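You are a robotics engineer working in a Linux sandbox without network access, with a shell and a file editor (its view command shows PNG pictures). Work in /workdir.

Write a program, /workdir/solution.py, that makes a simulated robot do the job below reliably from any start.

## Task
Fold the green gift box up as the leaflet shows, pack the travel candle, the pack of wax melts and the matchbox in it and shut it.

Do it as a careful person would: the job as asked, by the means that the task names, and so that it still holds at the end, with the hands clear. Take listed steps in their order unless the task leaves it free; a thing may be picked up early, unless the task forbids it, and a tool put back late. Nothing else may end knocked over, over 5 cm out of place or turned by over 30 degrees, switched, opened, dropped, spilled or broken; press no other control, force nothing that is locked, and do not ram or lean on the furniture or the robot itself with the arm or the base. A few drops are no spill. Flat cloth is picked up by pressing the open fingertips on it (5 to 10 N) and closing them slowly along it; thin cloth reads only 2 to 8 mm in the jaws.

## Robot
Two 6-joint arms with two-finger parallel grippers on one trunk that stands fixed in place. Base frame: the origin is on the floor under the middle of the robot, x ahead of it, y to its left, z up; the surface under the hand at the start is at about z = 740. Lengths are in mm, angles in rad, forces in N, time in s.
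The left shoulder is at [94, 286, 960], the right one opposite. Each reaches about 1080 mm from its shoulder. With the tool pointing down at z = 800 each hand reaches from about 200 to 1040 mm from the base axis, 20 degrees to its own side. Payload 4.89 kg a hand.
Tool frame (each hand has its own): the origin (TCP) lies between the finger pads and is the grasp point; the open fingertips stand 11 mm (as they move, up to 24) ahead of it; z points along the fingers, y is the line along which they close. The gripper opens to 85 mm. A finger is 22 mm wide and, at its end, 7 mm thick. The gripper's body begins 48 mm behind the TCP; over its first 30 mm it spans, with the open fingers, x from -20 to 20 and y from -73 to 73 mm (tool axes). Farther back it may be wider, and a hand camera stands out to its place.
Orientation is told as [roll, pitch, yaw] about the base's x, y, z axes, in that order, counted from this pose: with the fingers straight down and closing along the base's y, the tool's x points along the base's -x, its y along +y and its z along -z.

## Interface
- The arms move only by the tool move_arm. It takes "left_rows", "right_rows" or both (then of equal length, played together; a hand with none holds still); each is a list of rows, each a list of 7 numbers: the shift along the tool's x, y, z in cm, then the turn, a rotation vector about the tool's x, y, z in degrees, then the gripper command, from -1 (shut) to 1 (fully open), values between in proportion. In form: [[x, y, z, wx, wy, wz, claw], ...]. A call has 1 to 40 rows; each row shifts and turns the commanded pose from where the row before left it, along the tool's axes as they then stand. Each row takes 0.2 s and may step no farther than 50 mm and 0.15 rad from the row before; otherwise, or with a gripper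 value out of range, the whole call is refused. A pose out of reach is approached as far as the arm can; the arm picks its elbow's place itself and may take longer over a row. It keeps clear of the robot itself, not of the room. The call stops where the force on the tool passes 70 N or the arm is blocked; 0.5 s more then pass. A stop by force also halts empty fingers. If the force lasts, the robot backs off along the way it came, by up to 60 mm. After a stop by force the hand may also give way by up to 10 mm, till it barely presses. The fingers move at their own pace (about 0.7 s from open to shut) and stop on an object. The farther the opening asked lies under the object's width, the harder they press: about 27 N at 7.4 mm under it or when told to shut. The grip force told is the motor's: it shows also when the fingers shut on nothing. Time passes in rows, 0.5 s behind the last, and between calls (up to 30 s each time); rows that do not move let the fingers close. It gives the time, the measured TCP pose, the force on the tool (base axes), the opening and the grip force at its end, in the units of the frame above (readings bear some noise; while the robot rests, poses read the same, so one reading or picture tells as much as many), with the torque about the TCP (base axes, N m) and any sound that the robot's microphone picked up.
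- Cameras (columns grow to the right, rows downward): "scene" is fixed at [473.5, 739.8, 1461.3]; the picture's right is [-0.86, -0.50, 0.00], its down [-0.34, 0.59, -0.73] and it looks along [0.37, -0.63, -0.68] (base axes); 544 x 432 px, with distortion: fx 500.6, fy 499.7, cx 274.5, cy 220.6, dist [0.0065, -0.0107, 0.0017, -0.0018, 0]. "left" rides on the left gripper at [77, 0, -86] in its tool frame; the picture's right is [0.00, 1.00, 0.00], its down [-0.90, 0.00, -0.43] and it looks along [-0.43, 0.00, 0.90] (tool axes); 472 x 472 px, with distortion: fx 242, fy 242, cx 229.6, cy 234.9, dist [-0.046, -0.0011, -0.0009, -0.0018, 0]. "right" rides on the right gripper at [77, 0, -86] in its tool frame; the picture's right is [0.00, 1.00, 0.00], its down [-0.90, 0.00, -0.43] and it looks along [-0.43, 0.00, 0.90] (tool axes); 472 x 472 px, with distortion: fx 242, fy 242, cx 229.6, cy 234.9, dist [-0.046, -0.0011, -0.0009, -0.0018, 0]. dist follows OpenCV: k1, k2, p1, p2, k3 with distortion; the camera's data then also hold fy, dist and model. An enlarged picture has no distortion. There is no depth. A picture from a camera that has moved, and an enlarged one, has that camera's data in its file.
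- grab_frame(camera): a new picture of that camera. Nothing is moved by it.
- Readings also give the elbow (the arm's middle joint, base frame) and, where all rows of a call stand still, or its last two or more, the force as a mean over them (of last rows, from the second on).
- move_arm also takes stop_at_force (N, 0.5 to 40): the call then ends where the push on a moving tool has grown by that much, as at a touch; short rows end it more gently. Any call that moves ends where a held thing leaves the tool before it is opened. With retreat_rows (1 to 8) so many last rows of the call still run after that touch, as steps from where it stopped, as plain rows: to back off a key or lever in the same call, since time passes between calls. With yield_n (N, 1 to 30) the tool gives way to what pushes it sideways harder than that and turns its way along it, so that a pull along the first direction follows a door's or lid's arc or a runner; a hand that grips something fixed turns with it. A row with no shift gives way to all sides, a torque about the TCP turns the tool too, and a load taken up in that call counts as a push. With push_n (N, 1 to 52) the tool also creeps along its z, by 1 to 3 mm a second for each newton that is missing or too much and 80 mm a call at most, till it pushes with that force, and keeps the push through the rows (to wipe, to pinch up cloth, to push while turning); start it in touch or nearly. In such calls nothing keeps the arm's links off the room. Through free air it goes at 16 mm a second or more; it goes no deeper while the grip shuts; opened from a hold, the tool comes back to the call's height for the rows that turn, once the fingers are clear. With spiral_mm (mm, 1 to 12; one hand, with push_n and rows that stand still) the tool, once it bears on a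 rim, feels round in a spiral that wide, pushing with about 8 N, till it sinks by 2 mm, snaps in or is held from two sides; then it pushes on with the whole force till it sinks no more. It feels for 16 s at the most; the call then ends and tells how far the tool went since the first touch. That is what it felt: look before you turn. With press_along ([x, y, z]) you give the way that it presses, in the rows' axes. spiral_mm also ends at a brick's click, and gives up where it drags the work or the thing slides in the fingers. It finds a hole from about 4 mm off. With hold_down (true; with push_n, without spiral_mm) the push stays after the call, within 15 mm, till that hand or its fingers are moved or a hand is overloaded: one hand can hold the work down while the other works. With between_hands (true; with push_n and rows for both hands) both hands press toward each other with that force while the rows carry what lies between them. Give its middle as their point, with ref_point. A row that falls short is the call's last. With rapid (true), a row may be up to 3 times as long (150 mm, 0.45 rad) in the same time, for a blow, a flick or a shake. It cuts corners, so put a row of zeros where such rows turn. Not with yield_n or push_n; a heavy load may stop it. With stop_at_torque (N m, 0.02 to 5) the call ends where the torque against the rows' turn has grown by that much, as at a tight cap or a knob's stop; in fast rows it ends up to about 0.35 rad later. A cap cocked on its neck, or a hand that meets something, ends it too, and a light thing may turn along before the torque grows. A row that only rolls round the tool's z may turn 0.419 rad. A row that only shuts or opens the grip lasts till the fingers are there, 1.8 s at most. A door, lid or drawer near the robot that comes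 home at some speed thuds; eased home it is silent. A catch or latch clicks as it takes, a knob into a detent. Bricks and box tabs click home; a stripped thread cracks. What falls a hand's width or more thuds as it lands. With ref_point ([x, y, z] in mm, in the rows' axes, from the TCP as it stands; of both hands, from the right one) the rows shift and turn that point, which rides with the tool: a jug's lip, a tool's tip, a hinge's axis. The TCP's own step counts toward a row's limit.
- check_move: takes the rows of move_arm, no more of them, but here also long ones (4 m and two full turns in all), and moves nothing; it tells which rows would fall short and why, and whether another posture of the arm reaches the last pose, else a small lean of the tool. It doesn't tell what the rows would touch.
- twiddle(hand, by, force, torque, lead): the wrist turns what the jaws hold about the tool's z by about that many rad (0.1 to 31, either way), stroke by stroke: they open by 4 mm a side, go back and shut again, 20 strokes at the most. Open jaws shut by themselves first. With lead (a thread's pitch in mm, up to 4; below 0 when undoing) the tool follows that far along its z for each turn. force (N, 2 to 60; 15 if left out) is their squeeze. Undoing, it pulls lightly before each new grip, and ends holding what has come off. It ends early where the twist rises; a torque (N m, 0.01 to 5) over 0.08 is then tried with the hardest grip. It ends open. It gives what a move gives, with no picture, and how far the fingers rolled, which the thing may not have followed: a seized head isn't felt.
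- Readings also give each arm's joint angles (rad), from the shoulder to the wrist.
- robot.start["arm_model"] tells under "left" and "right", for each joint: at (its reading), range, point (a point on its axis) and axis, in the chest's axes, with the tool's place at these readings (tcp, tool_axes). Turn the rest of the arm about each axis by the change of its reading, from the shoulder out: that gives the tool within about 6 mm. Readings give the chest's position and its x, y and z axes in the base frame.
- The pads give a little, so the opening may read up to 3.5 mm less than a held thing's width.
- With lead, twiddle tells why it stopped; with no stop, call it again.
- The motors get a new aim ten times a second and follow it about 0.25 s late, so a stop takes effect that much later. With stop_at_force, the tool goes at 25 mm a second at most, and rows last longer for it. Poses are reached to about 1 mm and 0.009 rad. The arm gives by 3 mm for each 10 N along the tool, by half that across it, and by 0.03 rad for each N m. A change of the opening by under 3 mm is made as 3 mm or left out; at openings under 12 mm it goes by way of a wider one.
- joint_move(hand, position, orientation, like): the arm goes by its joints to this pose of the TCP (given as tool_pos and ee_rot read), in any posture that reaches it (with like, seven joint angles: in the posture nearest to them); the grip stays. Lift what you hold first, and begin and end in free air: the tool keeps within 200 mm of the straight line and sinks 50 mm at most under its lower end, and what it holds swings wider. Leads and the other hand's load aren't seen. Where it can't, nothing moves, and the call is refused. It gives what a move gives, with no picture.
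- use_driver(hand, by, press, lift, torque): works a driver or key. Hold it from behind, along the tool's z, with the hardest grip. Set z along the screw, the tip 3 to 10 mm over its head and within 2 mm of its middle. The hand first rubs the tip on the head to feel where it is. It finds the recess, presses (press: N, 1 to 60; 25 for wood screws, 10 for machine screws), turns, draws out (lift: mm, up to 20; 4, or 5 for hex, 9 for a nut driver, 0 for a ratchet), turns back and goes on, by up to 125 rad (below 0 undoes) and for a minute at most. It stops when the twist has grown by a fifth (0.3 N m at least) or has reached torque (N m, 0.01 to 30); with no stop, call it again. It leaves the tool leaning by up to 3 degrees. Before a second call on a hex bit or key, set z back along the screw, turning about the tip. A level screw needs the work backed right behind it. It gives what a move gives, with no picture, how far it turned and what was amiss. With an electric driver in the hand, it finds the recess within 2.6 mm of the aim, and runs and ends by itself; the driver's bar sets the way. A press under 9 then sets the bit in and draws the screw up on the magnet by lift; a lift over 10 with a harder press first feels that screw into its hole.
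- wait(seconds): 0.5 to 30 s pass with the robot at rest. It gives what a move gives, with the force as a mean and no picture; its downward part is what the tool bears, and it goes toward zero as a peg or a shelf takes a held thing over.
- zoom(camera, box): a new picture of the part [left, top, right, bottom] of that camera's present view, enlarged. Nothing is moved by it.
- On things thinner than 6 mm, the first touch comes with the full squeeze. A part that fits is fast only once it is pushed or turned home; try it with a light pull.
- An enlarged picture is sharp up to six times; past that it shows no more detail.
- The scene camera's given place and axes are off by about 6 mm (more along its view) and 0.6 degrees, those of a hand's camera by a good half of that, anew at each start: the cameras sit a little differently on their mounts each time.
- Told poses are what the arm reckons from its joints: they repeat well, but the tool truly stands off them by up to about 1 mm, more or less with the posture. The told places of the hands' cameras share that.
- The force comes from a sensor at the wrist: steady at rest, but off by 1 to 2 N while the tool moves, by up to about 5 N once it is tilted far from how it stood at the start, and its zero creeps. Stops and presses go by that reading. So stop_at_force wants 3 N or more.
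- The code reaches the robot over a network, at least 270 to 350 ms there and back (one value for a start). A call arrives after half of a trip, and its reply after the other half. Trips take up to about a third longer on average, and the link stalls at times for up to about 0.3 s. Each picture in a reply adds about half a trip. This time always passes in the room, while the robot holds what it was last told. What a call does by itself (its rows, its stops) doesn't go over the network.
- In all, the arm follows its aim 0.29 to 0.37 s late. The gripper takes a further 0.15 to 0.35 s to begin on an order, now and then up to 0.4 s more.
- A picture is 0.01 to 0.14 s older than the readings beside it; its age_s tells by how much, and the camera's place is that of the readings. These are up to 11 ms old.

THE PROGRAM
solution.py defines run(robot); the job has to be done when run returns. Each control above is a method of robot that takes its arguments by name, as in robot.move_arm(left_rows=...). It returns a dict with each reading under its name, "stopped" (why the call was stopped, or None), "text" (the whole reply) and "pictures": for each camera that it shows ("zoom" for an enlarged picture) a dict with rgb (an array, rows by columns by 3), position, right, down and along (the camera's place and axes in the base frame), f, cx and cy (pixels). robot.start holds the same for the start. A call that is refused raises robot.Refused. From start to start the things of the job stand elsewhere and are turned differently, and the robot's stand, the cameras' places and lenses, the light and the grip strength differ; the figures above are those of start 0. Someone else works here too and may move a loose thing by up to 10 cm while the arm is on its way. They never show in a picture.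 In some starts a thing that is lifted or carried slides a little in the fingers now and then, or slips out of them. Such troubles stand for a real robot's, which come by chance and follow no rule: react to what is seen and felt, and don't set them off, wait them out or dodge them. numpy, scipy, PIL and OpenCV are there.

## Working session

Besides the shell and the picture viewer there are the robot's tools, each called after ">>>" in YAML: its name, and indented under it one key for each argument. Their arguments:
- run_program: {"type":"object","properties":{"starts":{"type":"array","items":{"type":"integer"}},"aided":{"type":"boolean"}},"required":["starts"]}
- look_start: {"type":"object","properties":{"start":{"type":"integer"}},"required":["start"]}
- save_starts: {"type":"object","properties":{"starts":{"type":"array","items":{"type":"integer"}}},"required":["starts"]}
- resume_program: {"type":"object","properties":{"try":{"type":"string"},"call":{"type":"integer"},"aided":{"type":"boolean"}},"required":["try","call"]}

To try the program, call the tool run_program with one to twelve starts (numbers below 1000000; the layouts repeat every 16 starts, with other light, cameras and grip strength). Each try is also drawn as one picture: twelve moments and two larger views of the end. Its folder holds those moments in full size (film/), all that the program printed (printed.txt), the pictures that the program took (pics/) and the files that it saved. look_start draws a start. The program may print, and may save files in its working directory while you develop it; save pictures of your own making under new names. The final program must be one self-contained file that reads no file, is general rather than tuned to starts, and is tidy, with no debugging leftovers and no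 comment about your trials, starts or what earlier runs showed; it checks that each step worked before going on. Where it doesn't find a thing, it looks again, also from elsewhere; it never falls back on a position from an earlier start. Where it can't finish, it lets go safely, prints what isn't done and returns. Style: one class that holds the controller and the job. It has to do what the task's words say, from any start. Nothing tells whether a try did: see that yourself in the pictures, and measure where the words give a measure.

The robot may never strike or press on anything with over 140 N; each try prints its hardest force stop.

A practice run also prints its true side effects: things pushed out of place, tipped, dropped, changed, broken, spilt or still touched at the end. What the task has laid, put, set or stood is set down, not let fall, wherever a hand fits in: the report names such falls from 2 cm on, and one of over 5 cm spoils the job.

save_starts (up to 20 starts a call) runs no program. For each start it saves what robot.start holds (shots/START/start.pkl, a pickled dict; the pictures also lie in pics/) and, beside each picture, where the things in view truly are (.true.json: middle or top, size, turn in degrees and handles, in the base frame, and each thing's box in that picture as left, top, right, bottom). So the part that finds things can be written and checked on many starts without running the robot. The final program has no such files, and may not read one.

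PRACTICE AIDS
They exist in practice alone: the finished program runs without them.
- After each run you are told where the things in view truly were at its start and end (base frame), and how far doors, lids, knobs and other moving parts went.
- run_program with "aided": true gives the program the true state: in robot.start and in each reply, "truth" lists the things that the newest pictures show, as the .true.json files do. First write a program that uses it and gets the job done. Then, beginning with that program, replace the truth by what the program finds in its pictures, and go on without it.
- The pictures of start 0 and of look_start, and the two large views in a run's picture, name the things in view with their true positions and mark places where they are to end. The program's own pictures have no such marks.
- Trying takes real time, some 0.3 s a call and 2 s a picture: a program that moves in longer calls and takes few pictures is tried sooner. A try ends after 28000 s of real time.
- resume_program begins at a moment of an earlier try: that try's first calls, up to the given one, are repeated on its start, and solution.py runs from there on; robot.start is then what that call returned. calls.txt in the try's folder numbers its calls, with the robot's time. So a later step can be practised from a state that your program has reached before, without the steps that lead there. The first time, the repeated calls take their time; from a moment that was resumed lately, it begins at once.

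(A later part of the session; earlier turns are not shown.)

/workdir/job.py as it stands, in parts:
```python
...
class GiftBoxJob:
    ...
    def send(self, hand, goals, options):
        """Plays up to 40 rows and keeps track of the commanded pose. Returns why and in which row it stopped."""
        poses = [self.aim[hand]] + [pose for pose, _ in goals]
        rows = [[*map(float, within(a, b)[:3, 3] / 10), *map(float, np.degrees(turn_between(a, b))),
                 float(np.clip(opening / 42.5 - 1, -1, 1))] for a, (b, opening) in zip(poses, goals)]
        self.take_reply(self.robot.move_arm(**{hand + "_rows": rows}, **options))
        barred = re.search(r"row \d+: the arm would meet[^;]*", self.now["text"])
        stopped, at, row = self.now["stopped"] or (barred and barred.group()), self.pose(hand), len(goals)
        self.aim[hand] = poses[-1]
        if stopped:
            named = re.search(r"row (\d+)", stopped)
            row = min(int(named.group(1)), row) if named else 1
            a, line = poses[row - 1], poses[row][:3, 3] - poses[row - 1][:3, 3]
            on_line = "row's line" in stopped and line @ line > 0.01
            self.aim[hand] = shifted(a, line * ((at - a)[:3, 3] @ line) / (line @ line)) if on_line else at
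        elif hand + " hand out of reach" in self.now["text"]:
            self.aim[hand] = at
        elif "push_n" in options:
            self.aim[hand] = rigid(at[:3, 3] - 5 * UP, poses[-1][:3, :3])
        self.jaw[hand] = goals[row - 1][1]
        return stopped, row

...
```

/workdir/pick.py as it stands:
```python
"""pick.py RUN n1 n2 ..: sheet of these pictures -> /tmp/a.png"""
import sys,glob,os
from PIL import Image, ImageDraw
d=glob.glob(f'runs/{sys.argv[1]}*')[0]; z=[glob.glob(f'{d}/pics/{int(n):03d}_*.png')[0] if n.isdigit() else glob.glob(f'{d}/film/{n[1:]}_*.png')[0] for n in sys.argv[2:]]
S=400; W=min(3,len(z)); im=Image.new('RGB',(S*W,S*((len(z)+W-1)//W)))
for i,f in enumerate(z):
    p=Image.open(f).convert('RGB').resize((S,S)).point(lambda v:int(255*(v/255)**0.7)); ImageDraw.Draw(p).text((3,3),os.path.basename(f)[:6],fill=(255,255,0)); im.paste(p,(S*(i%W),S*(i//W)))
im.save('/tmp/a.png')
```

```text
truly, parts that move: green gift box left front ear turns from 90 (shut) to 0 (open) degrees: -0 at the start, -1.3 to 155.5 on the way, 89.5 at the end; green gift box front wall turns from 90 (shut) to 0 (open) degrees: 0 at the start, -15.4 to 141.3 on the way, 89.3 at the end; green gift box right front ear turns from 90 (shut) to 0 (open) degrees: -0 at the start, -4.1 to 156.9 on the way, 89.7 at the end; green gift box left outer wall turns from 90 (shut) to 0 (open) degrees: -0 at the start, -0.9 to 90.5 on the way, 89.6 at the end; green gift box left wall top turns from 90 (shut) to 0 (open) degrees: 0 at the start, 0 to 101 on the way, 89.4 at the end; green gift box right inner wall turns from 90 (shut) to 0 (open) degrees: 0 at the start, 0 to 104.2 on the way, 91.8 at the end; green gift box left inner wall turns from 90 (shut) to 0 (open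) degrees: 0 at the start, 0 to 106.7 on the way, 90.7 at the end; green gift box right wall top turns from 90 (shut) to 0 (open) degrees: 0 at the start, 0 to 101.3 on the way, 88.6 at the end
The box is folded, packed and shut.

start 743: the program ran to its end; ended at 967 s after 343 calls; force stops 0; side effects: none; picture: runs/087_start743/film.png
truly, at the start (base frame, mm): green gift box middle [780.0, 54.0, 741.0], turned -71.0 degrees; travel candle middle [743.0, 371.0, 753.0], turned 78.0 degrees; green gift box inside top [784.0, 56.0, 742.0], turned -71.0 degrees; pack of wax melts middle [989.0, -210.0, 749.0], turned -33.0 degrees; matchbox middle [722.0, -204.0, 748.0], turned -7.0 degrees; green gift box right front ear middle [738.0, -78.0, 741.0], turned to -0.0 degrees (shut 90.0, open 0.0); green gift box left inner wall middle [721.0, 230.0, 741.0], turned to 0.0 degrees (shut 90.0, open 0.0); green gift box left wall top middle [731.0, 200.0, 741.0], turned to 0.0 degrees (shut 90.0, open 0.0); green gift box left outer wall middle [741.0, 169.0, 741.0], turned to -0.0 degrees (shut 90.0, open 0.0); green gift box left front ear middle [667.0, 135.0, 741.0], turned to -0.0 degrees (shut 90.0, open 0.0); green gift box right inner wall middle [839.0, -121.0, 741.0], turned to 0.0 degrees (shut 90.0, open 0.0); green gift box right wall top middle [828.0, -91.0, 741.0], turned to 0.0 degrees (shut 90.0, open 0.0); green gift box right outer wall middle [818.0, -60.0, 741.0], turned to -0.0 degrees (shut 90.0, open 0.0); green gift box front wall middle [701.0, 28.0, 741.0], turned to 0.0 degrees (shut 90.0, open 0.0); green gift box left back ear middle [822.0, 186.0, 741.0], turned to 0.0 degrees (shut 90.0, open 0.0); green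 gift box left lid wing middle [905.0, 207.0, 741.0], turned to 0.0 degrees (shut 90.0, open 0.0)
truly, at the end (base frame, mm): green gift box middle [697.0, 60.0, 741.0], turned -90.0 degrees; travel candle middle [710.0, 12.0, 755.0], turned -47.0 degrees; green gift box inside top [701.0, 60.0, 742.0], turned -90.0 degrees; pack of wax melts middle [703.0, 113.0, 751.0], turned 0.0 degrees; green gift box right wall top middle [696.0, -29.0, 801.0], turned to 88.9 degrees (shut 90.0, open 0.0); green gift box right back ear middle [726.0, -29.0, 769.0], turned to 89.6 degrees (shut 90.0, open 0.0); green gift box right outer wall middle [696.0, -31.0, 771.0], turned to 89.6 degrees (shut 90.0, open 0.0); green gift box right lid wing middle [696.0, -22.0, 777.0], turned to 92.1 degrees (shut 90.0, open 0.0); green gift box right inner wall middle [696.0, -27.0, 772.0], turned to 91.4 degrees (shut 90.0, open 0.0); green gift box right front ear middle [666.0, -29.0, 770.0], turned to 89.6 degrees (shut 90.0, open 0.0); green gift box lid middle [697.0, 60.0, 799.0], turned to 91.1 degrees (shut 90.0, open 0.0); green gift box back wall middle [749.0, 60.0, 771.0], turned to 91.1 degrees (shut 90.0, open 0.0); green gift box tuck flap middle [645.0, 60.0, 770.0], turned to 88.5 degrees (shut 90.0, open 0.0); green gift box front wall middle [643.0, 60.0, 771.0], turned to 89.3 degrees (shut 90.0, open 0.0); green gift box left wall top middle [697.0, 148.0, 801.0], turned to 89.4 degrees (shut 90.0, open 0.0); green gift box left back ear middle [726.0, 148.0, 769.0], turned to 89.5 degrees (shut 90.0, open 0.0)
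truly, parts that move: green gift box right front ear turns from 90 (shut) to 0 (open) degrees: -0 at the start, -4.5 to 157.5 on the way, 89.6 at the end; green gift box left inner wall turns from 90 (shut) to 0 (open) degrees: 0 at the start, 0 to 96.3 on the way, 90.7 at the end; green gift box left wall top turns from 90 (shut) to 0 (open) degrees: 0 at the start, 0 to 100.4 on the way, 89.4 at the end; green gift box left outer wall turns from 90 (shut) to 0 (open) degrees: -0 at the start, -0.2 to 90 on the way, 89.6 at the end; green gift box left front ear turns from 90 (shut) to 0 (open) degrees: -0 at the start, -1.3 to 155.9 on the way, 89.5 at the end; green gift box right inner wall turns from 90 (shut) to 0 (open) degrees: 0 at the start, 0 to 103.8 on the way, 91.4 at the end; green gift box right wall top turns from 90 (shut) to 0 (open) degrees: 0 at the start, 0 to 102.7 on the way, 88.9 at the end; green gift box right outer wall turns from 90 (shut) to 0 (open) degrees: -0 at the start, -0.5 to 90.5 on the way, 89.6 at the end
The box is folded, packed and shut.

start 744: the program ran to its end; ended at 978 s after 329 calls; force stops 0; side effects: none; picture: runs/087_start744/film.png
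truly, at the start (base frame, mm): green gift box middle [754.0, 198.0, 741.0], turned -150.0 degrees; travel candle middle [1022.0, 209.0, 753.0], turned -24.0 degrees; green gift box inside top [756.0, 195.0, 742.0], turned -150.0 degrees; pack of wax melts middle [800.0, -167.0, 749.0], turned -13.0 degrees; matchbox middle [623.0, -9.0, 748.0], turned 17.0 degrees; green gift box front wall middle [712.0, 270.0, 741.0], turned to 0.0 degrees (shut 90.0, open 0.0); green gift box right front ear middle [616.0, 213.0, 741.0], turned to -0.0 degrees (shut 90.0, open 0.0); green gift box left front ear middle [809.0, 325.0, 741.0], turned to -0.0 degrees (shut 90.0, open 0.0); green gift box right outer wall middle [649.0, 138.0, 741.0], turned to -0.0 degrees (shut 90.0, open 0.0); green gift box right wall top middle [621.0, 121.0, 741.0], turned to 0.0 degrees (shut 90.0, open 0.0); green gift box right lid wing middle [747.0, 1.0, 741.0], turned to 0.0 degrees (shut 90.0, open 0.0); green gift box left outer wall middle [858.0, 259.0, 741.0], turned to -0.0 degrees (shut 90.0, open 0.0); green gift box right inner wall middle [594.0, 105.0, 741.0], turned to 0.0 degrees (shut 90.0, open 0.0); green gift box right back ear middle [698.0, 71.0, 741.0], turned to 0.0 degrees (shut 90.0, open 0.0); green gift box left wall top middle [886.0, 275.0, 741.0], turned to 0.0 degrees (shut 90.0, open 0.0); green gift box back wall middle [796.0, 126.0, 741.0], turned to -0.0 degrees (shut 90.0, open 0.0)
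truly, at the end (base frame, mm): green gift box middle [680.0, 128.0, 741.0], turned -106.0 degrees; travel candle middle [680.0, 80.0, 755.0], turned -49.0 degrees; green gift box inside top [684.0, 127.0, 742.0], turned -106.0 degrees; pack of wax melts middle [699.0, 175.0, 751.0], turned -19.0 degrees; matchbox middle [667.0, 139.0, 750.0], turned -17.0 degrees; green gift box right wall top middle [656.0, 43.0, 801.0], turned to 89.1 degrees (shut 90.0, open 0.0); green gift box right front ear middle [627.0, 52.0, 770.0], turned to 89.9 degrees (shut 90.0, open 0.0); green gift box right outer wall middle [655.0, 41.0, 771.0], turned to 89.6 degrees (shut 90.0, open 0.0); green gift box right lid wing middle [657.0, 50.0, 777.0], turned to 91.2 degrees (shut 90.0, open 0.0); green gift box right inner wall middle [656.0, 45.0, 772.0], turned to 91.3 degrees (shut 90.0, open 0.0); green gift box right back ear middle [684.0, 35.0, 769.0], turned to 90.0 degrees (shut 90.0, open 0.0); green gift box lid middle [680.0, 128.0, 799.0], turned to 91.0 degrees (shut 90.0, open 0.0); green gift box front wall middle [628.0, 143.0, 771.0], turned to 89.3 degrees (shut 90.0, open 0.0); green gift box tuck flap middle [630.0, 142.0, 770.0], turned to 88.6 degrees (shut 90.0, open 0.0); green gift box left wall top middle [704.0, 214.0, 801.0], turned to 89.0 degrees (shut 90.0, open 0.0); green gift box back wall middle [731.0, 114.0, 771.0], turned to 91.1 degrees (shut 90.0, open 0.0)
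truly, parts that move: green gift box front wall turns from 90 (shut) to 0 (open) degrees: 0 at the start, -15.2 to 141 on the way, 89.3 at the end; green gift box right front ear turns from 90 (shut) to 0 (open) degrees: -0 at the start, -3.8 to 156 on the way, 89.9 at the end; green gift box left front ear turns from 90 (shut) to 0 (open) degrees: -0 at the start, -1.3 to 155.1 on the way, 89.6 at the end; green gift box right outer wall turns from 90 (shut) to 0 (open) degrees: -0 at the start, -0.5 to 90.6 on the way, 89.6 at the end; green gift box right wall top turns from 90 (shut) to 0 (open) degrees: 0 at the start, 0 to 102.5 on the way, 89.1 at the end; green gift box right lid wing turns from 90 (shut) to 0 (open) degrees: 0 at the start, 0 to 154.3 on the way, 91.2 at the end; green gift box left outer wall turns from 90 (shut) to 0 (open) degrees: -0 at the start, -0 to 90.6 on the way, 89.6 at the end; green gift box right inner wall turns from 90 (shut) to 0 (open) degrees: 0 at the start, 0 to 104.4 on the way, 91.3 at the end
The box is folded, packed and shut.

start 745: the program ran to its end; ended at 891 s after 347 calls; force stops 0; side effects: none; picture: runs/087_start745/film.png
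truly, at the start (base frame, mm): green gift box middle [833.0, 138.0, 741.0], turned 55.0 degrees; travel candle middle [919.0, 521.0, 753.0], turned 122.0 degrees; green gift box inside top [830.0, 140.0, 742.0], turned 55.0 degrees; pack of wax melts middle [837.0, -109.0, 749.0], turned 22.0 degrees; matchbox middle [932.0, -132.0, 748.0], turned 69.0 degrees; green gift box tuck flap middle [632.0, 278.0, 741.0], turned to -0.0 degrees (shut 90.0, open 0.0); green gift box right lid wing middle [756.0, 320.0, 741.0], turned to 0.0 degrees (shut 90.0, open 0.0); green gift box lid middle [697.0, 233.0, 741.0], turned to -0.0 degrees (shut 90.0, open 0.0); green gift box right back ear middle [830.0, 277.0, 741.0], turned to 0.0 degrees (shut 90.0, open 0.0); green gift box back wall middle [764.0, 186.0, 741.0], turned to -0.0 degrees (shut 90.0, open 0.0); green gift box left lid wing middle [636.0, 148.0, 741.0], turned to 0.0 degrees (shut 90.0, open 0.0); green gift box right outer wall middle [902.0, 237.0, 741.0], turned to -0.0 degrees (shut 90.0, open 0.0); green gift box left back ear middle [702.0, 93.0, 741.0], turned to 0.0 degrees (shut 90.0, open 0.0); green gift box right wall top middle [921.0, 264.0, 741.0], turned to 0.0 degrees (shut 90.0, open 0.0); green gift box right inner wall middle [939.0, 290.0, 741.0], turned to 0.0 degrees (shut 90.0, open 0.0); green gift box left inner wall middle [727.0, -14.0, 741.0], turned to 0.0 degrees (shut 90.0, open 0.0)
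truly, at the end (base frame, mm): green gift box middle [746.0, 140.0, 741.0], turned -90.0 degrees; travel candle middle [760.0, 93.0, 755.0], turned 86.0 degrees; green gift box inside top [750.0, 140.0, 742.0], turned -90.0 degrees; pack of wax melts middle [753.0, 189.0, 751.0], turned 0.0 degrees; matchbox middle [717.0, -5.0, 748.0], turned 179.0 degrees; green gift box right wall top middle [746.0, 51.0, 801.0], turned to 88.5 degrees (shut 90.0, open 0.0); green gift box right front ear middle [716.0, 51.0, 770.0], turned to 89.7 degrees (shut 90.0, open 0.0); green gift box right lid wing middle [802.0, 35.0, 855.0], turned to 0.2 degrees (shut 90.0, open 0.0); green gift box right outer wall middle [746.0, 49.0, 771.0], turned to 89.6 degrees (shut 90.0, open 0.0); green gift box right inner wall middle [746.0, 54.0, 772.0], turned to 90.8 degrees (shut 90.0, open 0.0); green gift box right back ear middle [777.0, 52.0, 770.0], turned to 89.7 degrees (shut 90.0, open 0.0); green gift box front wall middle [692.0, 140.0, 771.0], turned to 89.4 degrees (shut 90.0, open 0.0); green gift box tuck flap middle [804.0, 140.0, 933.0], turned to 0.7 degrees (shut 90.0, open 0.0); green gift box lid middle [802.0, 140.0, 853.0], turned to -1.0 degrees (shut 90.0, open 0.0); green gift box back wall middle [800.0, 140.0, 771.0], turned to 89.4 degrees (shut 90.0, open 0.0); green gift box left wall top middle [746.0, 229.0, 801.0], turned to 88.5 degrees (shut 90.0, open 0.0)
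truly, parts that move: green gift box tuck flap turns from 90 (shut) to 0 (open) degrees: -0 at the start, -0.1 to 1 on the way, 0.7 at the end; green gift box right lid wing turns from 90 (shut) to 0 (open) degrees: 0 at the start, 0 to 0.2 on the way, 0.2 at the end; green gift box lid turns from 90 (shut) to 0 (open) degrees: -0 at the start, -1 to 0.3 on the way, -1 at the end; green gift box right back ear turns from 90 (shut) to 0 (open) degrees: 0 at the start, 0 to 160.5 on the way, 89.7 at the end; green gift box back wall turns from 90 (shut) to 0 (open) degrees: -0 at the start, -1.5 to 138.3 on the way, 89.4 at the end; green gift box left lid wing turns from 90 (shut) to 0 (open) degrees: 0 at the start, 0 to 0.2 on the way, 0.1 at the end; green gift box right outer wall turns from 90 (shut) to 0 (open) degrees: -0 at the start, -0.6 to 90.6 on the way, 89.6 at the end; green gift box left back ear turns from 90 (shut) to 0 (open) degrees: 0 at the start, -0.1 to 162.9 on the way, 89.5 at the end
The matchbox has slipped from the left hand.
Stopped, as the matchbox does not get into the box. Not done: pack the things; fold the lid's wings; fold the tuck flap; shut the lid.

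start 746: the program ran to its end; ended at 907 s after 318 calls; force stops 0; side effects: none; picture: runs/087_start746/film.png
truly, at the start (base frame, mm): green gift box middle [728.0, 94.0, 741.0], turned -67.0 degrees; travel candle middle [904.0, 563.0, 753.0], turned 62.0 degrees; green gift box inside top [732.0, 96.0, 742.0], turned -67.0 degrees; pack of wax melts middle [756.0, -161.0, 749.0], turned 41.0 degrees; matchbox middle [641.0, -277.0, 748.0], turned 120.0 degrees; green gift box right front ear middle [697.0, -41.0, 741.0], turned to -0.0 degrees (shut 90.0, open 0.0); green gift box left front ear middle [609.0, 166.0, 741.0], turned to -0.0 degrees (shut 90.0, open 0.0); green gift box front wall middle [652.0, 62.0, 741.0], turned to 0.0 degrees (shut 90.0, open 0.0); green gift box left inner wall middle [656.0, 265.0, 741.0], turned to 0.0 degrees (shut 90.0, open 0.0); green gift box left wall top middle [669.0, 236.0, 741.0], turned to 0.0 degrees (shut 90.0, open 0.0); green gift box left outer wall middle [681.0, 206.0, 741.0], turned to -0.0 degrees (shut 90.0, open 0.0); green gift box right outer wall middle [776.0, -17.0, 741.0], turned to -0.0 degrees (shut 90.0, open 0.0); green gift box right wall top middle [788.0, -47.0, 741.0], turned to 0.0 degrees (shut 90.0, open 0.0); green gift box right inner wall middle [800.0, -76.0, 741.0], turned to 0.0 degrees (shut 90.0, open 0.0); green gift box left back ear middle [760.0, 229.0, 741.0], turned to 0.0 degrees (shut 90.0, open 0.0); green gift box right back ear middle [847.0, 23.0, 741.0], turned to 0.0 degrees (shut 90.0, open 0.0)
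truly, at the end (base frame, mm): green gift box middle [698.0, 99.0, 741.0], turned -85.0 degrees; green gift box inside top [702.0, 100.0, 742.0], turned -85.0 degrees; pack of wax melts middle [700.0, 150.0, 751.0], turned 4.0 degrees; matchbox middle [684.0, 101.0, 750.0], turned -176.0 degrees; green gift box right wall top middle [705.0, 11.0, 801.0], turned to 88.7 degrees (shut 90.0, open 0.0); green gift box right outer wall middle [705.0, 9.0, 771.0], turned to 89.6 degrees (shut 90.0, open 0.0); green gift box right back ear middle [734.0, 13.0, 769.0], turned to 89.8 degrees (shut 90.0, open 0.0); green gift box right lid wing middle [704.0, 18.0, 777.0], turned to 91.4 degrees (shut 90.0, open 0.0); green gift box right inner wall middle [704.0, 13.0, 772.0], turned to 91.6 degrees (shut 90.0, open 0.0); green gift box right front ear middle [674.0, 9.0, 770.0], turned to 89.8 degrees (shut 90.0, open 0.0); green gift box lid middle [698.0, 99.0, 799.0], turned to 91.0 degrees (shut 90.0, open 0.0); green gift box back wall middle [750.0, 103.0, 771.0], turned to 91.1 degrees (shut 90.0, open 0.0); green gift box tuck flap middle [646.0, 95.0, 770.0], turned to 88.6 degrees (shut 90.0, open 0.0); green gift box front wall middle [644.0, 95.0, 771.0], turned to 89.3 degrees (shut 90.0, open 0.0); green gift box left wall top middle [691.0, 188.0, 801.0], turned to 88.8 degrees (shut 90.0, open 0.0); green gift box left lid wing middle [691.0, 181.0, 777.0], turned to 90.5 degrees (shut 90.0, open 0.0)
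truly, parts that move: green gift box right front ear turns from 90 (shut) to 0 (open) degrees: -0 at the start, -3.8 to 156.9 on the way, 89.8 at the end; green gift box left front ear turns from 90 (shut) to 0 (open) degrees: -0 at the start, -1.3 to 156.4 on the way, 89.6 at the end; green gift box front wall turns from 90 (shut) to 0 (open) degrees: 0 at the start, -16.1 to 141.1 on the way, 89.3 at the end; green gift box left inner wall turns from 90 (shut) to 0 (open) degrees: 0 at the start, 0 to 106.4 on the way, 91.4 at the end; green gift box left wall top turns from 90 (shut) to 0 (open) degrees: 0 at the start, 0 to 100.5 on the way, 88.8 at the end; green gift box left outer wall turns from 90 (shut) to 0 (open) degrees: -0 at the start, -1 to 90.5 on the way, 89.6 at the end; green gift box right outer wall turns from 90 (shut) to 0 (open) degrees: -0 at the start, -0.4 to 90.5 on the way, 89.6 at the end; green gift box right wall top turns from 90 (shut) to 0 (open) degrees: 0 at the start, 0 to 102.6 on the way, 88.7 at the end
The box is folded, packed and shut.

start 747: the program ran to its end; ended at 998 s after 336 calls; force stops 0; side effects: none; picture: runs/087_start747/film.png
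truly, at the start (base frame, mm): green gift box middle [748.0, 208.0, 741.0], turned -73.0 degrees; travel candle middle [841.0, 484.0, 753.0], turned 104.0 degrees; green gift box inside top [751.0, 209.0, 742.0], turned -73.0 degrees; pack of wax melts middle [722.0, -182.0, 749.0], turned -71.0 degrees; matchbox middle [910.0, -59.0, 748.0], turned -24.0 degrees; green gift box left front ear middle [636.0, 290.0, 741.0], turned to -0.0 degrees (shut 90.0, open 0.0); green gift box left inner wall middle [692.0, 384.0, 741.0], turned to 0.0 degrees (shut 90.0, open 0.0); green gift box left wall top middle [702.0, 354.0, 741.0], turned to 0.0 degrees (shut 90.0, open 0.0); green gift box left outer wall middle [711.0, 323.0, 741.0], turned to -0.0 degrees (shut 90.0, open 0.0); green gift box front wall middle [668.0, 183.0, 741.0], turned to 0.0 degrees (shut 90.0, open 0.0); green gift box left back ear middle [792.0, 339.0, 741.0], turned to 0.0 degrees (shut 90.0, open 0.0); green gift box right front ear middle [703.0, 76.0, 741.0], turned to -0.0 degrees (shut 90.0, open 0.0); green gift box back wall middle [827.0, 233.0, 741.0], turned to -0.0 degrees (shut 90.0, open 0.0); green gift box right inner wall middle [803.0, 31.0, 741.0], turned to 0.0 degrees (shut 90.0, open 0.0); green gift box right wall top middle [794.0, 62.0, 741.0], turned to 0.0 degrees (shut 90.0, open 0.0)
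truly, at the end (base frame, mm): green gift box middle [697.0, 184.0, 741.0], turned -90.0 degrees; travel candle middle [710.0, 137.0, 755.0], turned 94.0 degrees; green gift box inside top [701.0, 184.0, 742.0], turned -90.0 degrees; pack of wax melts middle [704.0, 235.0, 751.0], turned -3.0 degrees; matchbox middle [681.0, 188.0, 750.0], turned -1.0 degrees; green gift box right wall top middle [696.0, 95.0, 801.0], turned to 88.9 degrees (shut 90.0, open 0.0); green gift box right front ear middle [666.0, 95.0, 770.0], turned to 89.6 degrees (shut 90.0, open 0.0); green gift box right outer wall middle [696.0, 93.0, 771.0], turned to 89.6 degrees (shut 90.0, open 0.0); green gift box right lid wing middle [696.0, 102.0, 777.0], turned to 90.4 degrees (shut 90.0, open 0.0); green gift box right inner wall middle [696.0, 98.0, 772.0], turned to 91.4 degrees (shut 90.0, open 0.0); green gift box right back ear middle [726.0, 95.0, 769.0], turned to 89.7 degrees (shut 90.0, open 0.0); green gift box lid middle [697.0, 184.0, 799.0], turned to 91.0 degrees (shut 90.0, open 0.0); green gift box front wall middle [643.0, 184.0, 771.0], turned to 89.3 degrees (shut 90.0, open 0.0); green gift box tuck flap middle [645.0, 184.0, 770.0], turned to 88.6 degrees (shut 90.0, open 0.0); pillar candle middle [1160.0, 600.0, 800.0], turned 180.0 degrees; green gift box back wall middle [750.0, 184.0, 771.0], turned to 91.1 degrees (shut 90.0, open 0.0)
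truly, parts that move: green gift box left front ear turns from 90 (shut) to 0 (open) degrees: -0 at the start, -1.3 to 154 on the way, 89.5 at the end; green gift box left inner wall turns from 90 (shut) to 0 (open) degrees: 0 at the start, 0 to 101.4 on the way, 91.3 at the end; green gift box left wall top turns from 90 (shut) to 0 (open) degrees: 0 at the start, 0 to 102 on the way, 88.7 at the end; green gift box left outer wall turns from 90 (shut) to 0 (open) degrees: -0 at the start, -1.1 to 90.3 on the way, 89.6 at the end; green gift box front wall turns from 90 (shut) to 0 (open) degrees: 0 at the start, -15.8 to 142.1 on the way, 89.3 at the end; green gift box left back ear turns from 90 (shut) to 0 (open) degrees: 0 at the start, 0 to 161.2 on the way, 89.5 at the end; green gift box right front ear turns from 90 (shut) to 0 (open) degrees: -0 at the start, -4.9 to 157 on the way, 89.6 at the end; green gift box back wall turns from 90 (shut) to 0 (open) degrees: -0 at the start, -1.9 to 137.8 on the way, 91.1 at the end
The box is folded, packed and shut.

start 748: the program ran to its end; ended at 900 s after 302 calls; force stops 0; side effects: none; picture: runs/087_start748/film.png
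truly, at the start (base frame, mm): green gift box middle [721.0, 20.0, 741.0], turned -88.0 degrees; travel candle middle [937.0, 387.0, 753.0], turned 25.0 degrees; green gift box inside top [725.0, 21.0, 742.0], turned -88.0 degrees; pack of wax melts middle [914.0, -263.0, 749.0], turned -16.0 degrees; matchbox middle [844.0, -174.0, 748.0], turned 133.0 degrees; green gift box right inner wall middle [727.0, -165.0, 741.0], turned to 0.0 degrees (shut 90.0, open 0.0); green gift box left inner wall middle [715.0, 205.0, 741.0], turned to 0.0 degrees (shut 90.0, open 0.0); green gift box left front ear middle [635.0, 130.0, 741.0], turned to -0.0 degrees (shut 90.0, open 0.0); green gift box right wall top middle [726.0, -133.0, 741.0], turned to 0.0 degrees (shut 90.0, open 0.0); green gift box left wall top middle [716.0, 174.0, 741.0], turned to 0.0 degrees (shut 90.0, open 0.0); green gift box left outer wall middle [717.0, 141.0, 741.0], turned to -0.0 degrees (shut 90.0, open 0.0); green gift box right outer wall middle [725.0, -100.0, 741.0], turned to -0.0 degrees (shut 90.0, open 0.0); green gift box right front ear middle [643.0, -94.0, 741.0], turned to -0.0 degrees (shut 90.0, open 0.0); green gift box right back ear middle [806.0, -89.0, 741.0], turned to 0.0 degrees (shut 90.0, open 0.0); green gift box left back ear middle [799.0, 135.0, 741.0], turned to 0.0 degrees (shut 90.0, open 0.0); green gift box front wall middle [638.0, 18.0, 741.0], turned to 0.0 degrees (shut 90.0, open 0.0)
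truly, at the end (base frame, mm): green gift box middle [693.0, 24.0, 741.0], turned -90.0 degrees; travel candle middle [708.0, -22.0, 755.0], turned 24.0 degrees; green gift box inside top [697.0, 24.0, 742.0], turned -90.0 degrees; pack of wax melts middle [699.0, 77.0, 751.0], turned -2.0 degrees; matchbox middle [676.0, 28.0, 750.0], turned 179.0 degrees; green gift box right wall top middle [692.0, -65.0, 801.0], turned to 89.4 degrees (shut 90.0, open 0.0); green gift box right front ear middle [662.0, -64.0, 770.0], turned to 89.7 degrees (shut 90.0, open 0.0); green gift box right outer wall middle [692.0, -67.0, 771.0], turned to 89.6 degrees (shut 90.0, open 0.0); green gift box right lid wing middle [692.0, -58.0, 777.0], turned to 91.0 degrees (shut 90.0, open 0.0); green gift box right inner wall middle [692.0, -62.0, 772.0], turned to 90.9 degrees (shut 90.0, open 0.0); green gift box right back ear middle [722.0, -64.0, 769.0], turned to 89.9 degrees (shut 90.0, open 0.0); green gift box lid middle [693.0, 24.0, 799.0], turned to 91.1 degrees (shut 90.0, open 0.0); green gift box front wall middle [639.0, 25.0, 771.0], turned to 89.4 degrees (shut 90.0, open 0.0); green gift box tuck flap middle [641.0, 25.0, 770.0], turned to 88.5 degrees (shut 90.0, open 0.0); green gift box back wall middle [746.0, 24.0, 771.0], turned to 91.0 degrees (shut 90.0, open 0.0); green gift box left wall top middle [694.0, 113.0, 801.0], turned to 88.5 degrees (shut 90.0, open 0.0)
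truly, parts that move: green gift box right inner wall turns from 90 (shut) to 0 (open) degrees: 0 at the start, 0 to 96 on the way, 90.9 at the end; green gift box left inner wall turns from 90 (shut) to 0 (open) degrees: 0 at the start, 0 to 98.1 on the way, 91.6 at the end; green gift box left front ear turns from 90 (shut) to 0 (open) degrees: -0 at the start, -1.3 to 155 on the way, 89.5 at the end; green gift box right wall top turns from 90 (shut) to 0 (open) degrees: 0 at the start, 0 to 100.6 on the way, 89.4 at the end; green gift box left wall top turns from 90 (shut) to 0 (open) degrees: 0 at the start, 0 to 100.5 on the way, 88.5 at the end; green gift box left outer wall turns from 90 (shut) to 0 (open) degrees: -0 at the start, -0.6 to 90.6 on the way, 89.6 at the end; green gift box right outer wall turns from 90 (shut) to 0 (open) degrees: -0 at the start, -0.8 to 90.3 on the way, 89.6 at the end; green gift box right front ear turns from 90 (shut) to 0 (open) degrees: -0 at the start, -4.1 to 157.4 on the way, 89.7 at the end
The box is folded, packed and shut.

start 749: the program ran to its end; ended at 1004 s after 358 calls; force stops 0; side effects: none; picture: runs/087_start749/film.png
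truly, at the start (base frame, mm): green gift box middle [639.0, -489.0, 741.0], turned -83.0 degrees; travel candle middle [901.0, -233.0, 753.0], turned 76.0 degrees; green gift box inside top [643.0, -489.0, 742.0], turned -83.0 degrees; pack of wax melts middle [407.0, -792.0, 749.0], turned -95.0 degrees; matchbox middle [459.0, -533.0, 748.0], turned 36.0 degrees; green gift box front wall middle [556.0, -499.0, 741.0], turned to 0.0 degrees (shut 90.0, open 0.0); green gift box left front ear middle [544.0, -388.0, 741.0], turned to -0.0 degrees (shut 90.0, open 0.0); green gift box right front ear middle [570.0, -610.0, 741.0], turned to -0.0 degrees (shut 90.0, open 0.0); green gift box left outer wall middle [625.0, -369.0, 741.0], turned to -0.0 degrees (shut 90.0, open 0.0); green gift box right outer wall middle [653.0, -610.0, 741.0], turned to -0.0 degrees (shut 90.0, open 0.0); green gift box left inner wall middle [617.0, -306.0, 741.0], turned to 0.0 degrees (shut 90.0, open 0.0); green gift box left wall top middle [621.0, -337.0, 741.0], turned to 0.0 degrees (shut 90.0, open 0.0); green gift box right wall top middle [657.0, -642.0, 741.0], turned to 0.0 degrees (shut 90.0, open 0.0)
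truly, at the end (base frame, mm): green gift box middle [578.0, -384.0, 741.0], turned -100.0 degrees; travel candle middle [587.0, -432.0, 755.0], turned 123.0 degrees; green gift box inside top [582.0, -385.0, 742.0], turned -100.0 degrees; matchbox middle [569.0, -379.0, 750.0], turned 169.0 degrees; green gift box left wall top middle [594.0, -297.0, 801.0], turned to 89.1 degrees (shut 90.0, open 0.0); green gift box left outer wall middle [594.0, -295.0, 771.0], turned to 89.6 degrees (shut 90.0, open 0.0); green gift box left lid wing middle [592.0, -303.0, 777.0], turned to 91.2 degrees (shut 90.0, open 0.0); green gift box left inner wall middle [593.0, -299.0, 772.0], turned to 91.2 degrees (shut 90.0, open 0.0); green gift box left front ear middle [564.0, -292.0, 770.0], turned to 89.8 degrees (shut 90.0, open 0.0); green gift box left back ear middle [623.0, -302.0, 769.0], turned to 89.9 degrees (shut 90.0, open 0.0); green gift box lid middle [578.0, -384.0, 799.0], turned to 91.0 degrees (shut 90.0, open 0.0); green gift box tuck flap middle [527.0, -375.0, 770.0], turned to 88.5 degrees (shut 90.0, open 0.0); green gift box front wall middle [525.0, -375.0, 771.0], turned to 89.3 degrees (shut 90.0, open 0.0); green gift box back wall middle [630.0, -393.0, 771.0], turned to 91.0 degrees (shut 90.0, open 0.0); green gift box right wall top middle [562.0, -471.0, 801.0], turned to 88.8 degrees (shut 90.0, open 0.0); green gift box right lid wing middle [563.0, -466.0, 777.0], turned to 88.8 degrees (shut 90.0, open 0.0)
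truly, parts that move: green gift box front wall turns from 90 (shut) to 0 (open) degrees: 0 at the start, -15.7 to 141.2 on the way, 89.3 at the end; green gift box left front ear turns from 90 (shut) to 0 (open) degrees: -0 at the start, -1.3 to 154.6 on the way, 89.8 at the end; green gift box right front ear turns from 90 (shut) to 0 (open) degrees: -0 at the start, -4 to 155.5 on the way, 89.5 at the end; green gift box left outer wall turns from 90 (shut) to 0 (open) degrees: -0 at the start, -0 to 90.5 on the way, 89.6 at the end; green gift box right outer wall turns from 90 (shut) to 0 (open) degrees: -0 at the start, -0.5 to 90.5 on the way, 89.6 at the end; green gift box left inner wall turns from 90 (shut) to 0 (open) degrees: 0 at the start, 0 to 104.9 on the way, 91.2 at the end; green gift box left wall top turns from 90 (shut) to 0 (open) degrees: 0 at the start, 0 to 99.7 on the way, 89.1 at the end; green gift box right wall top turns from 90 (shut) to 0 (open) degrees: 0 at the start, 0 to 102 on the way, 88.8 at the end
The box is folded, packed and shut.

start 750: the program ran to its end; ended at 1023 s after 361 calls; force stops 0; side effects: none; picture: runs/087_start750/film.png
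truly, at the start (base frame, mm): green gift box middle [760.0, -353.0, 741.0], turned -86.0 degrees; travel candle middle [986.0, -86.0, 753.0], turned -27.0 degrees; green gift box inside top [764.0, -353.0, 742.0], turned -86.0 degrees; pack of wax melts middle [638.0, -646.0, 749.0], turned -127.0 degrees; matchbox middle [565.0, -361.0, 748.0], turned 120.0 degrees; green gift box right front ear middle [686.0, -470.0, 741.0], turned to -0.0 degrees (shut 90.0, open 0.0); green gift box left inner wall middle [747.0, -168.0, 741.0], turned to 0.0 degrees (shut 90.0, open 0.0); green gift box left front ear middle [670.0, -247.0, 741.0], turned to -0.0 degrees (shut 90.0, open 0.0); green gift box front wall middle [677.0, -359.0, 741.0], turned to 0.0 degrees (shut 90.0, open 0.0); green gift box left wall top middle [749.0, -200.0, 741.0], turned to 0.0 degrees (shut 90.0, open 0.0); green gift box left outer wall middle [751.0, -232.0, 741.0], turned to -0.0 degrees (shut 90.0, open 0.0); green gift box right outer wall middle [768.0, -474.0, 741.0], turned to -0.0 degrees (shut 90.0, open 0.0); green gift box right wall top middle [770.0, -506.0, 741.0], turned to 0.0 degrees (shut 90.0, open 0.0); green gift box right inner wall middle [773.0, -538.0, 741.0], turned to 0.0 degrees (shut 90.0, open 0.0)
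truly, at the end (base frame, mm): green gift box middle [564.0, -399.0, 741.0], turned -100.0 degrees; travel candle middle [571.0, -448.0, 755.0], turned -42.0 degrees; green gift box inside top [568.0, -399.0, 742.0], turned -100.0 degrees; matchbox middle [550.0, -393.0, 750.0], turned 170.0 degrees; green gift box left wall top middle [579.0, -311.0, 801.0], turned to 89.2 degrees (shut 90.0, open 0.0); green gift box left outer wall middle [580.0, -309.0, 771.0], turned to 89.6 degrees (shut 90.0, open 0.0); green gift box left lid wing middle [578.0, -318.0, 777.0], turned to 90.8 degrees (shut 90.0, open 0.0); green gift box left inner wall middle [579.0, -314.0, 772.0], turned to 91.1 degrees (shut 90.0, open 0.0); green gift box left front ear middle [549.0, -306.0, 770.0], turned to 89.8 degrees (shut 90.0, open 0.0); green gift box left back ear middle [608.0, -317.0, 769.0], turned to 89.8 degrees (shut 90.0, open 0.0); green gift box lid middle [564.0, -399.0, 799.0], turned to 91.0 degrees (shut 90.0, open 0.0); green gift box tuck flap middle [513.0, -390.0, 770.0], turned to 88.6 degrees (shut 90.0, open 0.0); green gift box front wall middle [511.0, -389.0, 771.0], turned to 89.3 degrees (shut 90.0, open 0.0); green gift box back wall middle [616.0, -408.0, 771.0], turned to 91.1 degrees (shut 90.0, open 0.0); green gift box right wall top middle [549.0, -486.0, 801.0], turned to 89.1 degrees (shut 90.0, open 0.0); green gift box right lid wing middle [549.0, -480.0, 777.0], turned to 90.1 degrees (shut 90.0, open 0.0)
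truly, parts that move: green gift box right front ear turns from 90 (shut) to 0 (open) degrees: -0 at the start, -4.5 to 155.5 on the way, 89.5 at the end; green gift box left inner wall turns from 90 (shut) to 0 (open) degrees: 0 at the start, 0 to 97.2 on the way, 91.1 at the end; green gift box left front ear turns from 90 (shut) to 0 (open) degrees: -0 at the start, -1.3 to 155.1 on the way, 89.8 at the end; green gift box front wall turns from 90 (shut) to 0 (open) degrees: 0 at the start, -16.2 to 141.7 on the way, 89.3 at the end; green gift box left wall top turns from 90 (shut) to 0 (open) degrees: 0 at the start, 0 to 98.8 on the way, 89.2 at the end; green gift box left outer wall turns from 90 (shut) to 0 (open) degrees: -0 at the start, -0 to 90.5 on the way, 89.6 at the end; green gift box right outer wall turns from 90 (shut) to 0 (open) degrees: -0 at the start, -0.5 to 90.5 on the way, 89.6 at the end; green gift box right wall top turns from 90 (shut) to 0 (open) degrees: 0 at the start, 0 to 101.9 on the way, 89.1 at the end
The box is folded, packed and shut.

start 753: the program ran to its end; ended at 968 s after 340 calls; force stops 0; side effects: none; picture: runs/087_start753/film.png
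truly, at the start (base frame, mm): green gift box middle [770.0, 216.0, 741.0], turned -126.0 degrees; travel candle middle [971.0, 507.0, 753.0], turned -139.0 degrees; green gift box inside top [773.0, 214.0, 742.0], turned -126.0 degrees; pack of wax melts middle [872.0, 20.0, 751.0], turned 9.0 degrees; matchbox middle [940.0, -135.0, 748.0], turned -56.0 degrees; green gift box right inner wall middle [661.0, 67.0, 741.0], turned to -0.0 degrees (shut 90.0, open 0.0); green gift box right wall top middle [680.0, 92.0, 741.0], turned to -0.0 degrees (shut 90.0, open 0.0); green gift box front wall middle [703.0, 265.0, 741.0], turned to 0.0 degrees (shut 90.0, open 0.0); green gift box right front ear middle [638.0, 174.0, 741.0], turned to 0.0 degrees (shut 90.0, open 0.0); green gift box right back ear middle [770.0, 78.0, 741.0], turned to 0.0 degrees (shut 90.0, open 0.0); green gift box right outer wall middle [699.0, 119.0, 741.0], turned to 0.0 degrees (shut 90.0, open 0.0); green gift box right lid wing middle [843.0, 33.0, 741.0], turned to -0.0 degrees (shut 90.0, open 0.0); green gift box left front ear middle [770.0, 355.0, 741.0], turned to -0.0 degrees (shut 90.0, open 0.0)
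truly, at the end (base frame, mm): green gift box middle [688.0, 193.0, 741.0], turned -89.0 degrees; travel candle middle [705.0, 146.0, 755.0], turned -139.0 degrees; pack of wax melts middle [692.0, 242.0, 751.0], turned 1.0 degrees; matchbox middle [672.0, 194.0, 750.0], turned 1.0 degrees; green gift box right wall top middle [689.0, 104.0, 801.0], turned to 88.9 degrees (shut 90.0, open 0.0); green gift box right front ear middle [659.0, 104.0, 770.0], turned to 89.9 degrees (shut 90.0, open 0.0); green gift box right lid wing middle [689.0, 110.0, 777.0], turned to 89.7 degrees (shut 90.0, open 0.0); green gift box right outer wall middle [689.0, 102.0, 771.0], turned to 89.6 degrees (shut 90.0, open 0.0); green gift box right inner wall middle [689.0, 106.0, 772.0], turned to 91.4 degrees (shut 90.0, open 0.0); green gift box right back ear middle [719.0, 105.0, 769.0], turned to 90.0 degrees (shut 90.0, open 0.0); green gift box lid middle [688.0, 193.0, 799.0], turned to 90.9 degrees (shut 90.0, open 0.0); green gift box front wall middle [634.0, 192.0, 771.0], turned to 89.2 degrees (shut 90.0, open 0.0); green gift box tuck flap middle [636.0, 192.0, 770.0], turned to 88.7 degrees (shut 90.0, open 0.0); green gift box back wall middle [741.0, 194.0, 771.0], turned to 91.2 degrees (shut 90.0, open 0.0); green gift box left wall top middle [686.0, 282.0, 801.0], turned to 88.9 degrees (shut 90.0, open 0.0); green gift box left lid wing middle [686.0, 275.0, 777.0], turned to 91.6 degrees (shut 90.0, open 0.0)
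truly, parts that move: green gift box right inner wall turns from 90 (shut) to 0 (open) degrees: -0 at the start, -0 to 106 on the way, 91.4 at the end; green gift box right wall top turns from 90 (shut) to 0 (open) degrees: -0 at the start, -0 to 102.7 on the way, 88.9 at the end; green gift box front wall turns from 90 (shut) to 0 (open) degrees: 0 at the start, -16.2 to 141.7 on the way, 89.2 at the end; green gift box right front ear turns from 90 (shut) to 0 (open) degrees: 0 at the start, -4.5 to 156.5 on the way, 89.9 at the end; green gift box right back ear turns from 90 (shut) to 0 (open) degrees: 0 at the start, -0.1 to 161.1 on the way, 90 at the end; green gift box right outer wall turns from 90 (shut) to 0 (open) degrees: 0 at the start, -0.5 to 90.5 on the way, 89.6 at the end; green gift box right lid wing turns from 90 (shut) to 0 (open) degrees: -0 at the start, -1.4 to 152.6 on the way, 89.7 at the end; green gift box left front ear turns from 90 (shut) to 0 (open) degrees: -0 at the start, -1.3 to 155.6 on the way, 89.5 at the end
The box is folded, packed and shut.
```

```bash
cd /workdir; tail -75 runs/087_start745/calls.txt | sed 's/ s / /; s/move_arm/m/' | tr '\n' ';'; echo; ls runs/087_start745/pics | grep png | tail -26 | tr '\n' ' '; python3 pick.py 087_start745 $(ls runs/087_start745/pics | grep png | tail -20 | cut -c1-3 | sed 's/^0*//')
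```

```text
273 765.0 zoom;274 766.9 m;275 769.1 m;276 771.4 m;277 772.9 m;278 776.7 m;279 779.2 m;280 781.9 m;281 783.0 m;282 784.9 m;283 786.3 m;284 789.2 m;285 792.1 m;286 792.4 zoom;287 794.3 m;288 796.4 m;289 798.5 m;290 800.1 m;291 805.4 m;292 807.1 m;293 808.6 m;294 812.2 m;295 812.6 zoom;296 813.1 zoom;297 817.3 m;298 817.7 zoom;299 819.5 m;300 821.7 m;301 823.3 m;302 824.6 m;303 826.1 m;304 826.4 zoom;305 828.3 m;306 830.4 m;307 831.9 m;308 833.3 m;309 834.8 m;310 835.1 zoom;311 837.0 m;312 839.2 m;313 840.7 m;314 842.0 m;315 843.6 m;316 844.0 zoom;317 845.8 m;318 848.0 m;319 849.5 m;320 850.8 m;321 852.3 m;322 852.6 zoom;323 854.5 m;324 856.7 m;325 858.1 m;326 859.4 m;327 861.0 m;328 861.2 zoom;329 863.1 m;330 865.3 m;331 866.8 m;332 868.1 m;333 869.6 m;334 869.9 zoom;335 871.7 m;336 873.8 m;337 875.3 m;338 876.6 m;339 878.2 m;340 878.5 zoom;341 880.3 m;342 882.5 m;343 884.0 m;344 885.2 m;345 886.7 m;346 888.2 m;347 890.8 m;
192_zoom.png 223_zoom.png 224_zoom.png 250_zoom.png 251_zoom.png 263_zoom.png 264_zoom.png 266_zoom.png 283_zoom.png 284_zoom.png 286_zoom.png 299_zoom.png 315_zoom.png 316_zoom.png 318_zoom.png 332_zoom.png 341_zoom.png 342_zoom.png 344_zoom.png 350_zoom.png 357_zoom.png 363_zoom.png 369_zoom.png 375_zoom.png 381_zoom.png 388_zoom.png 
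```

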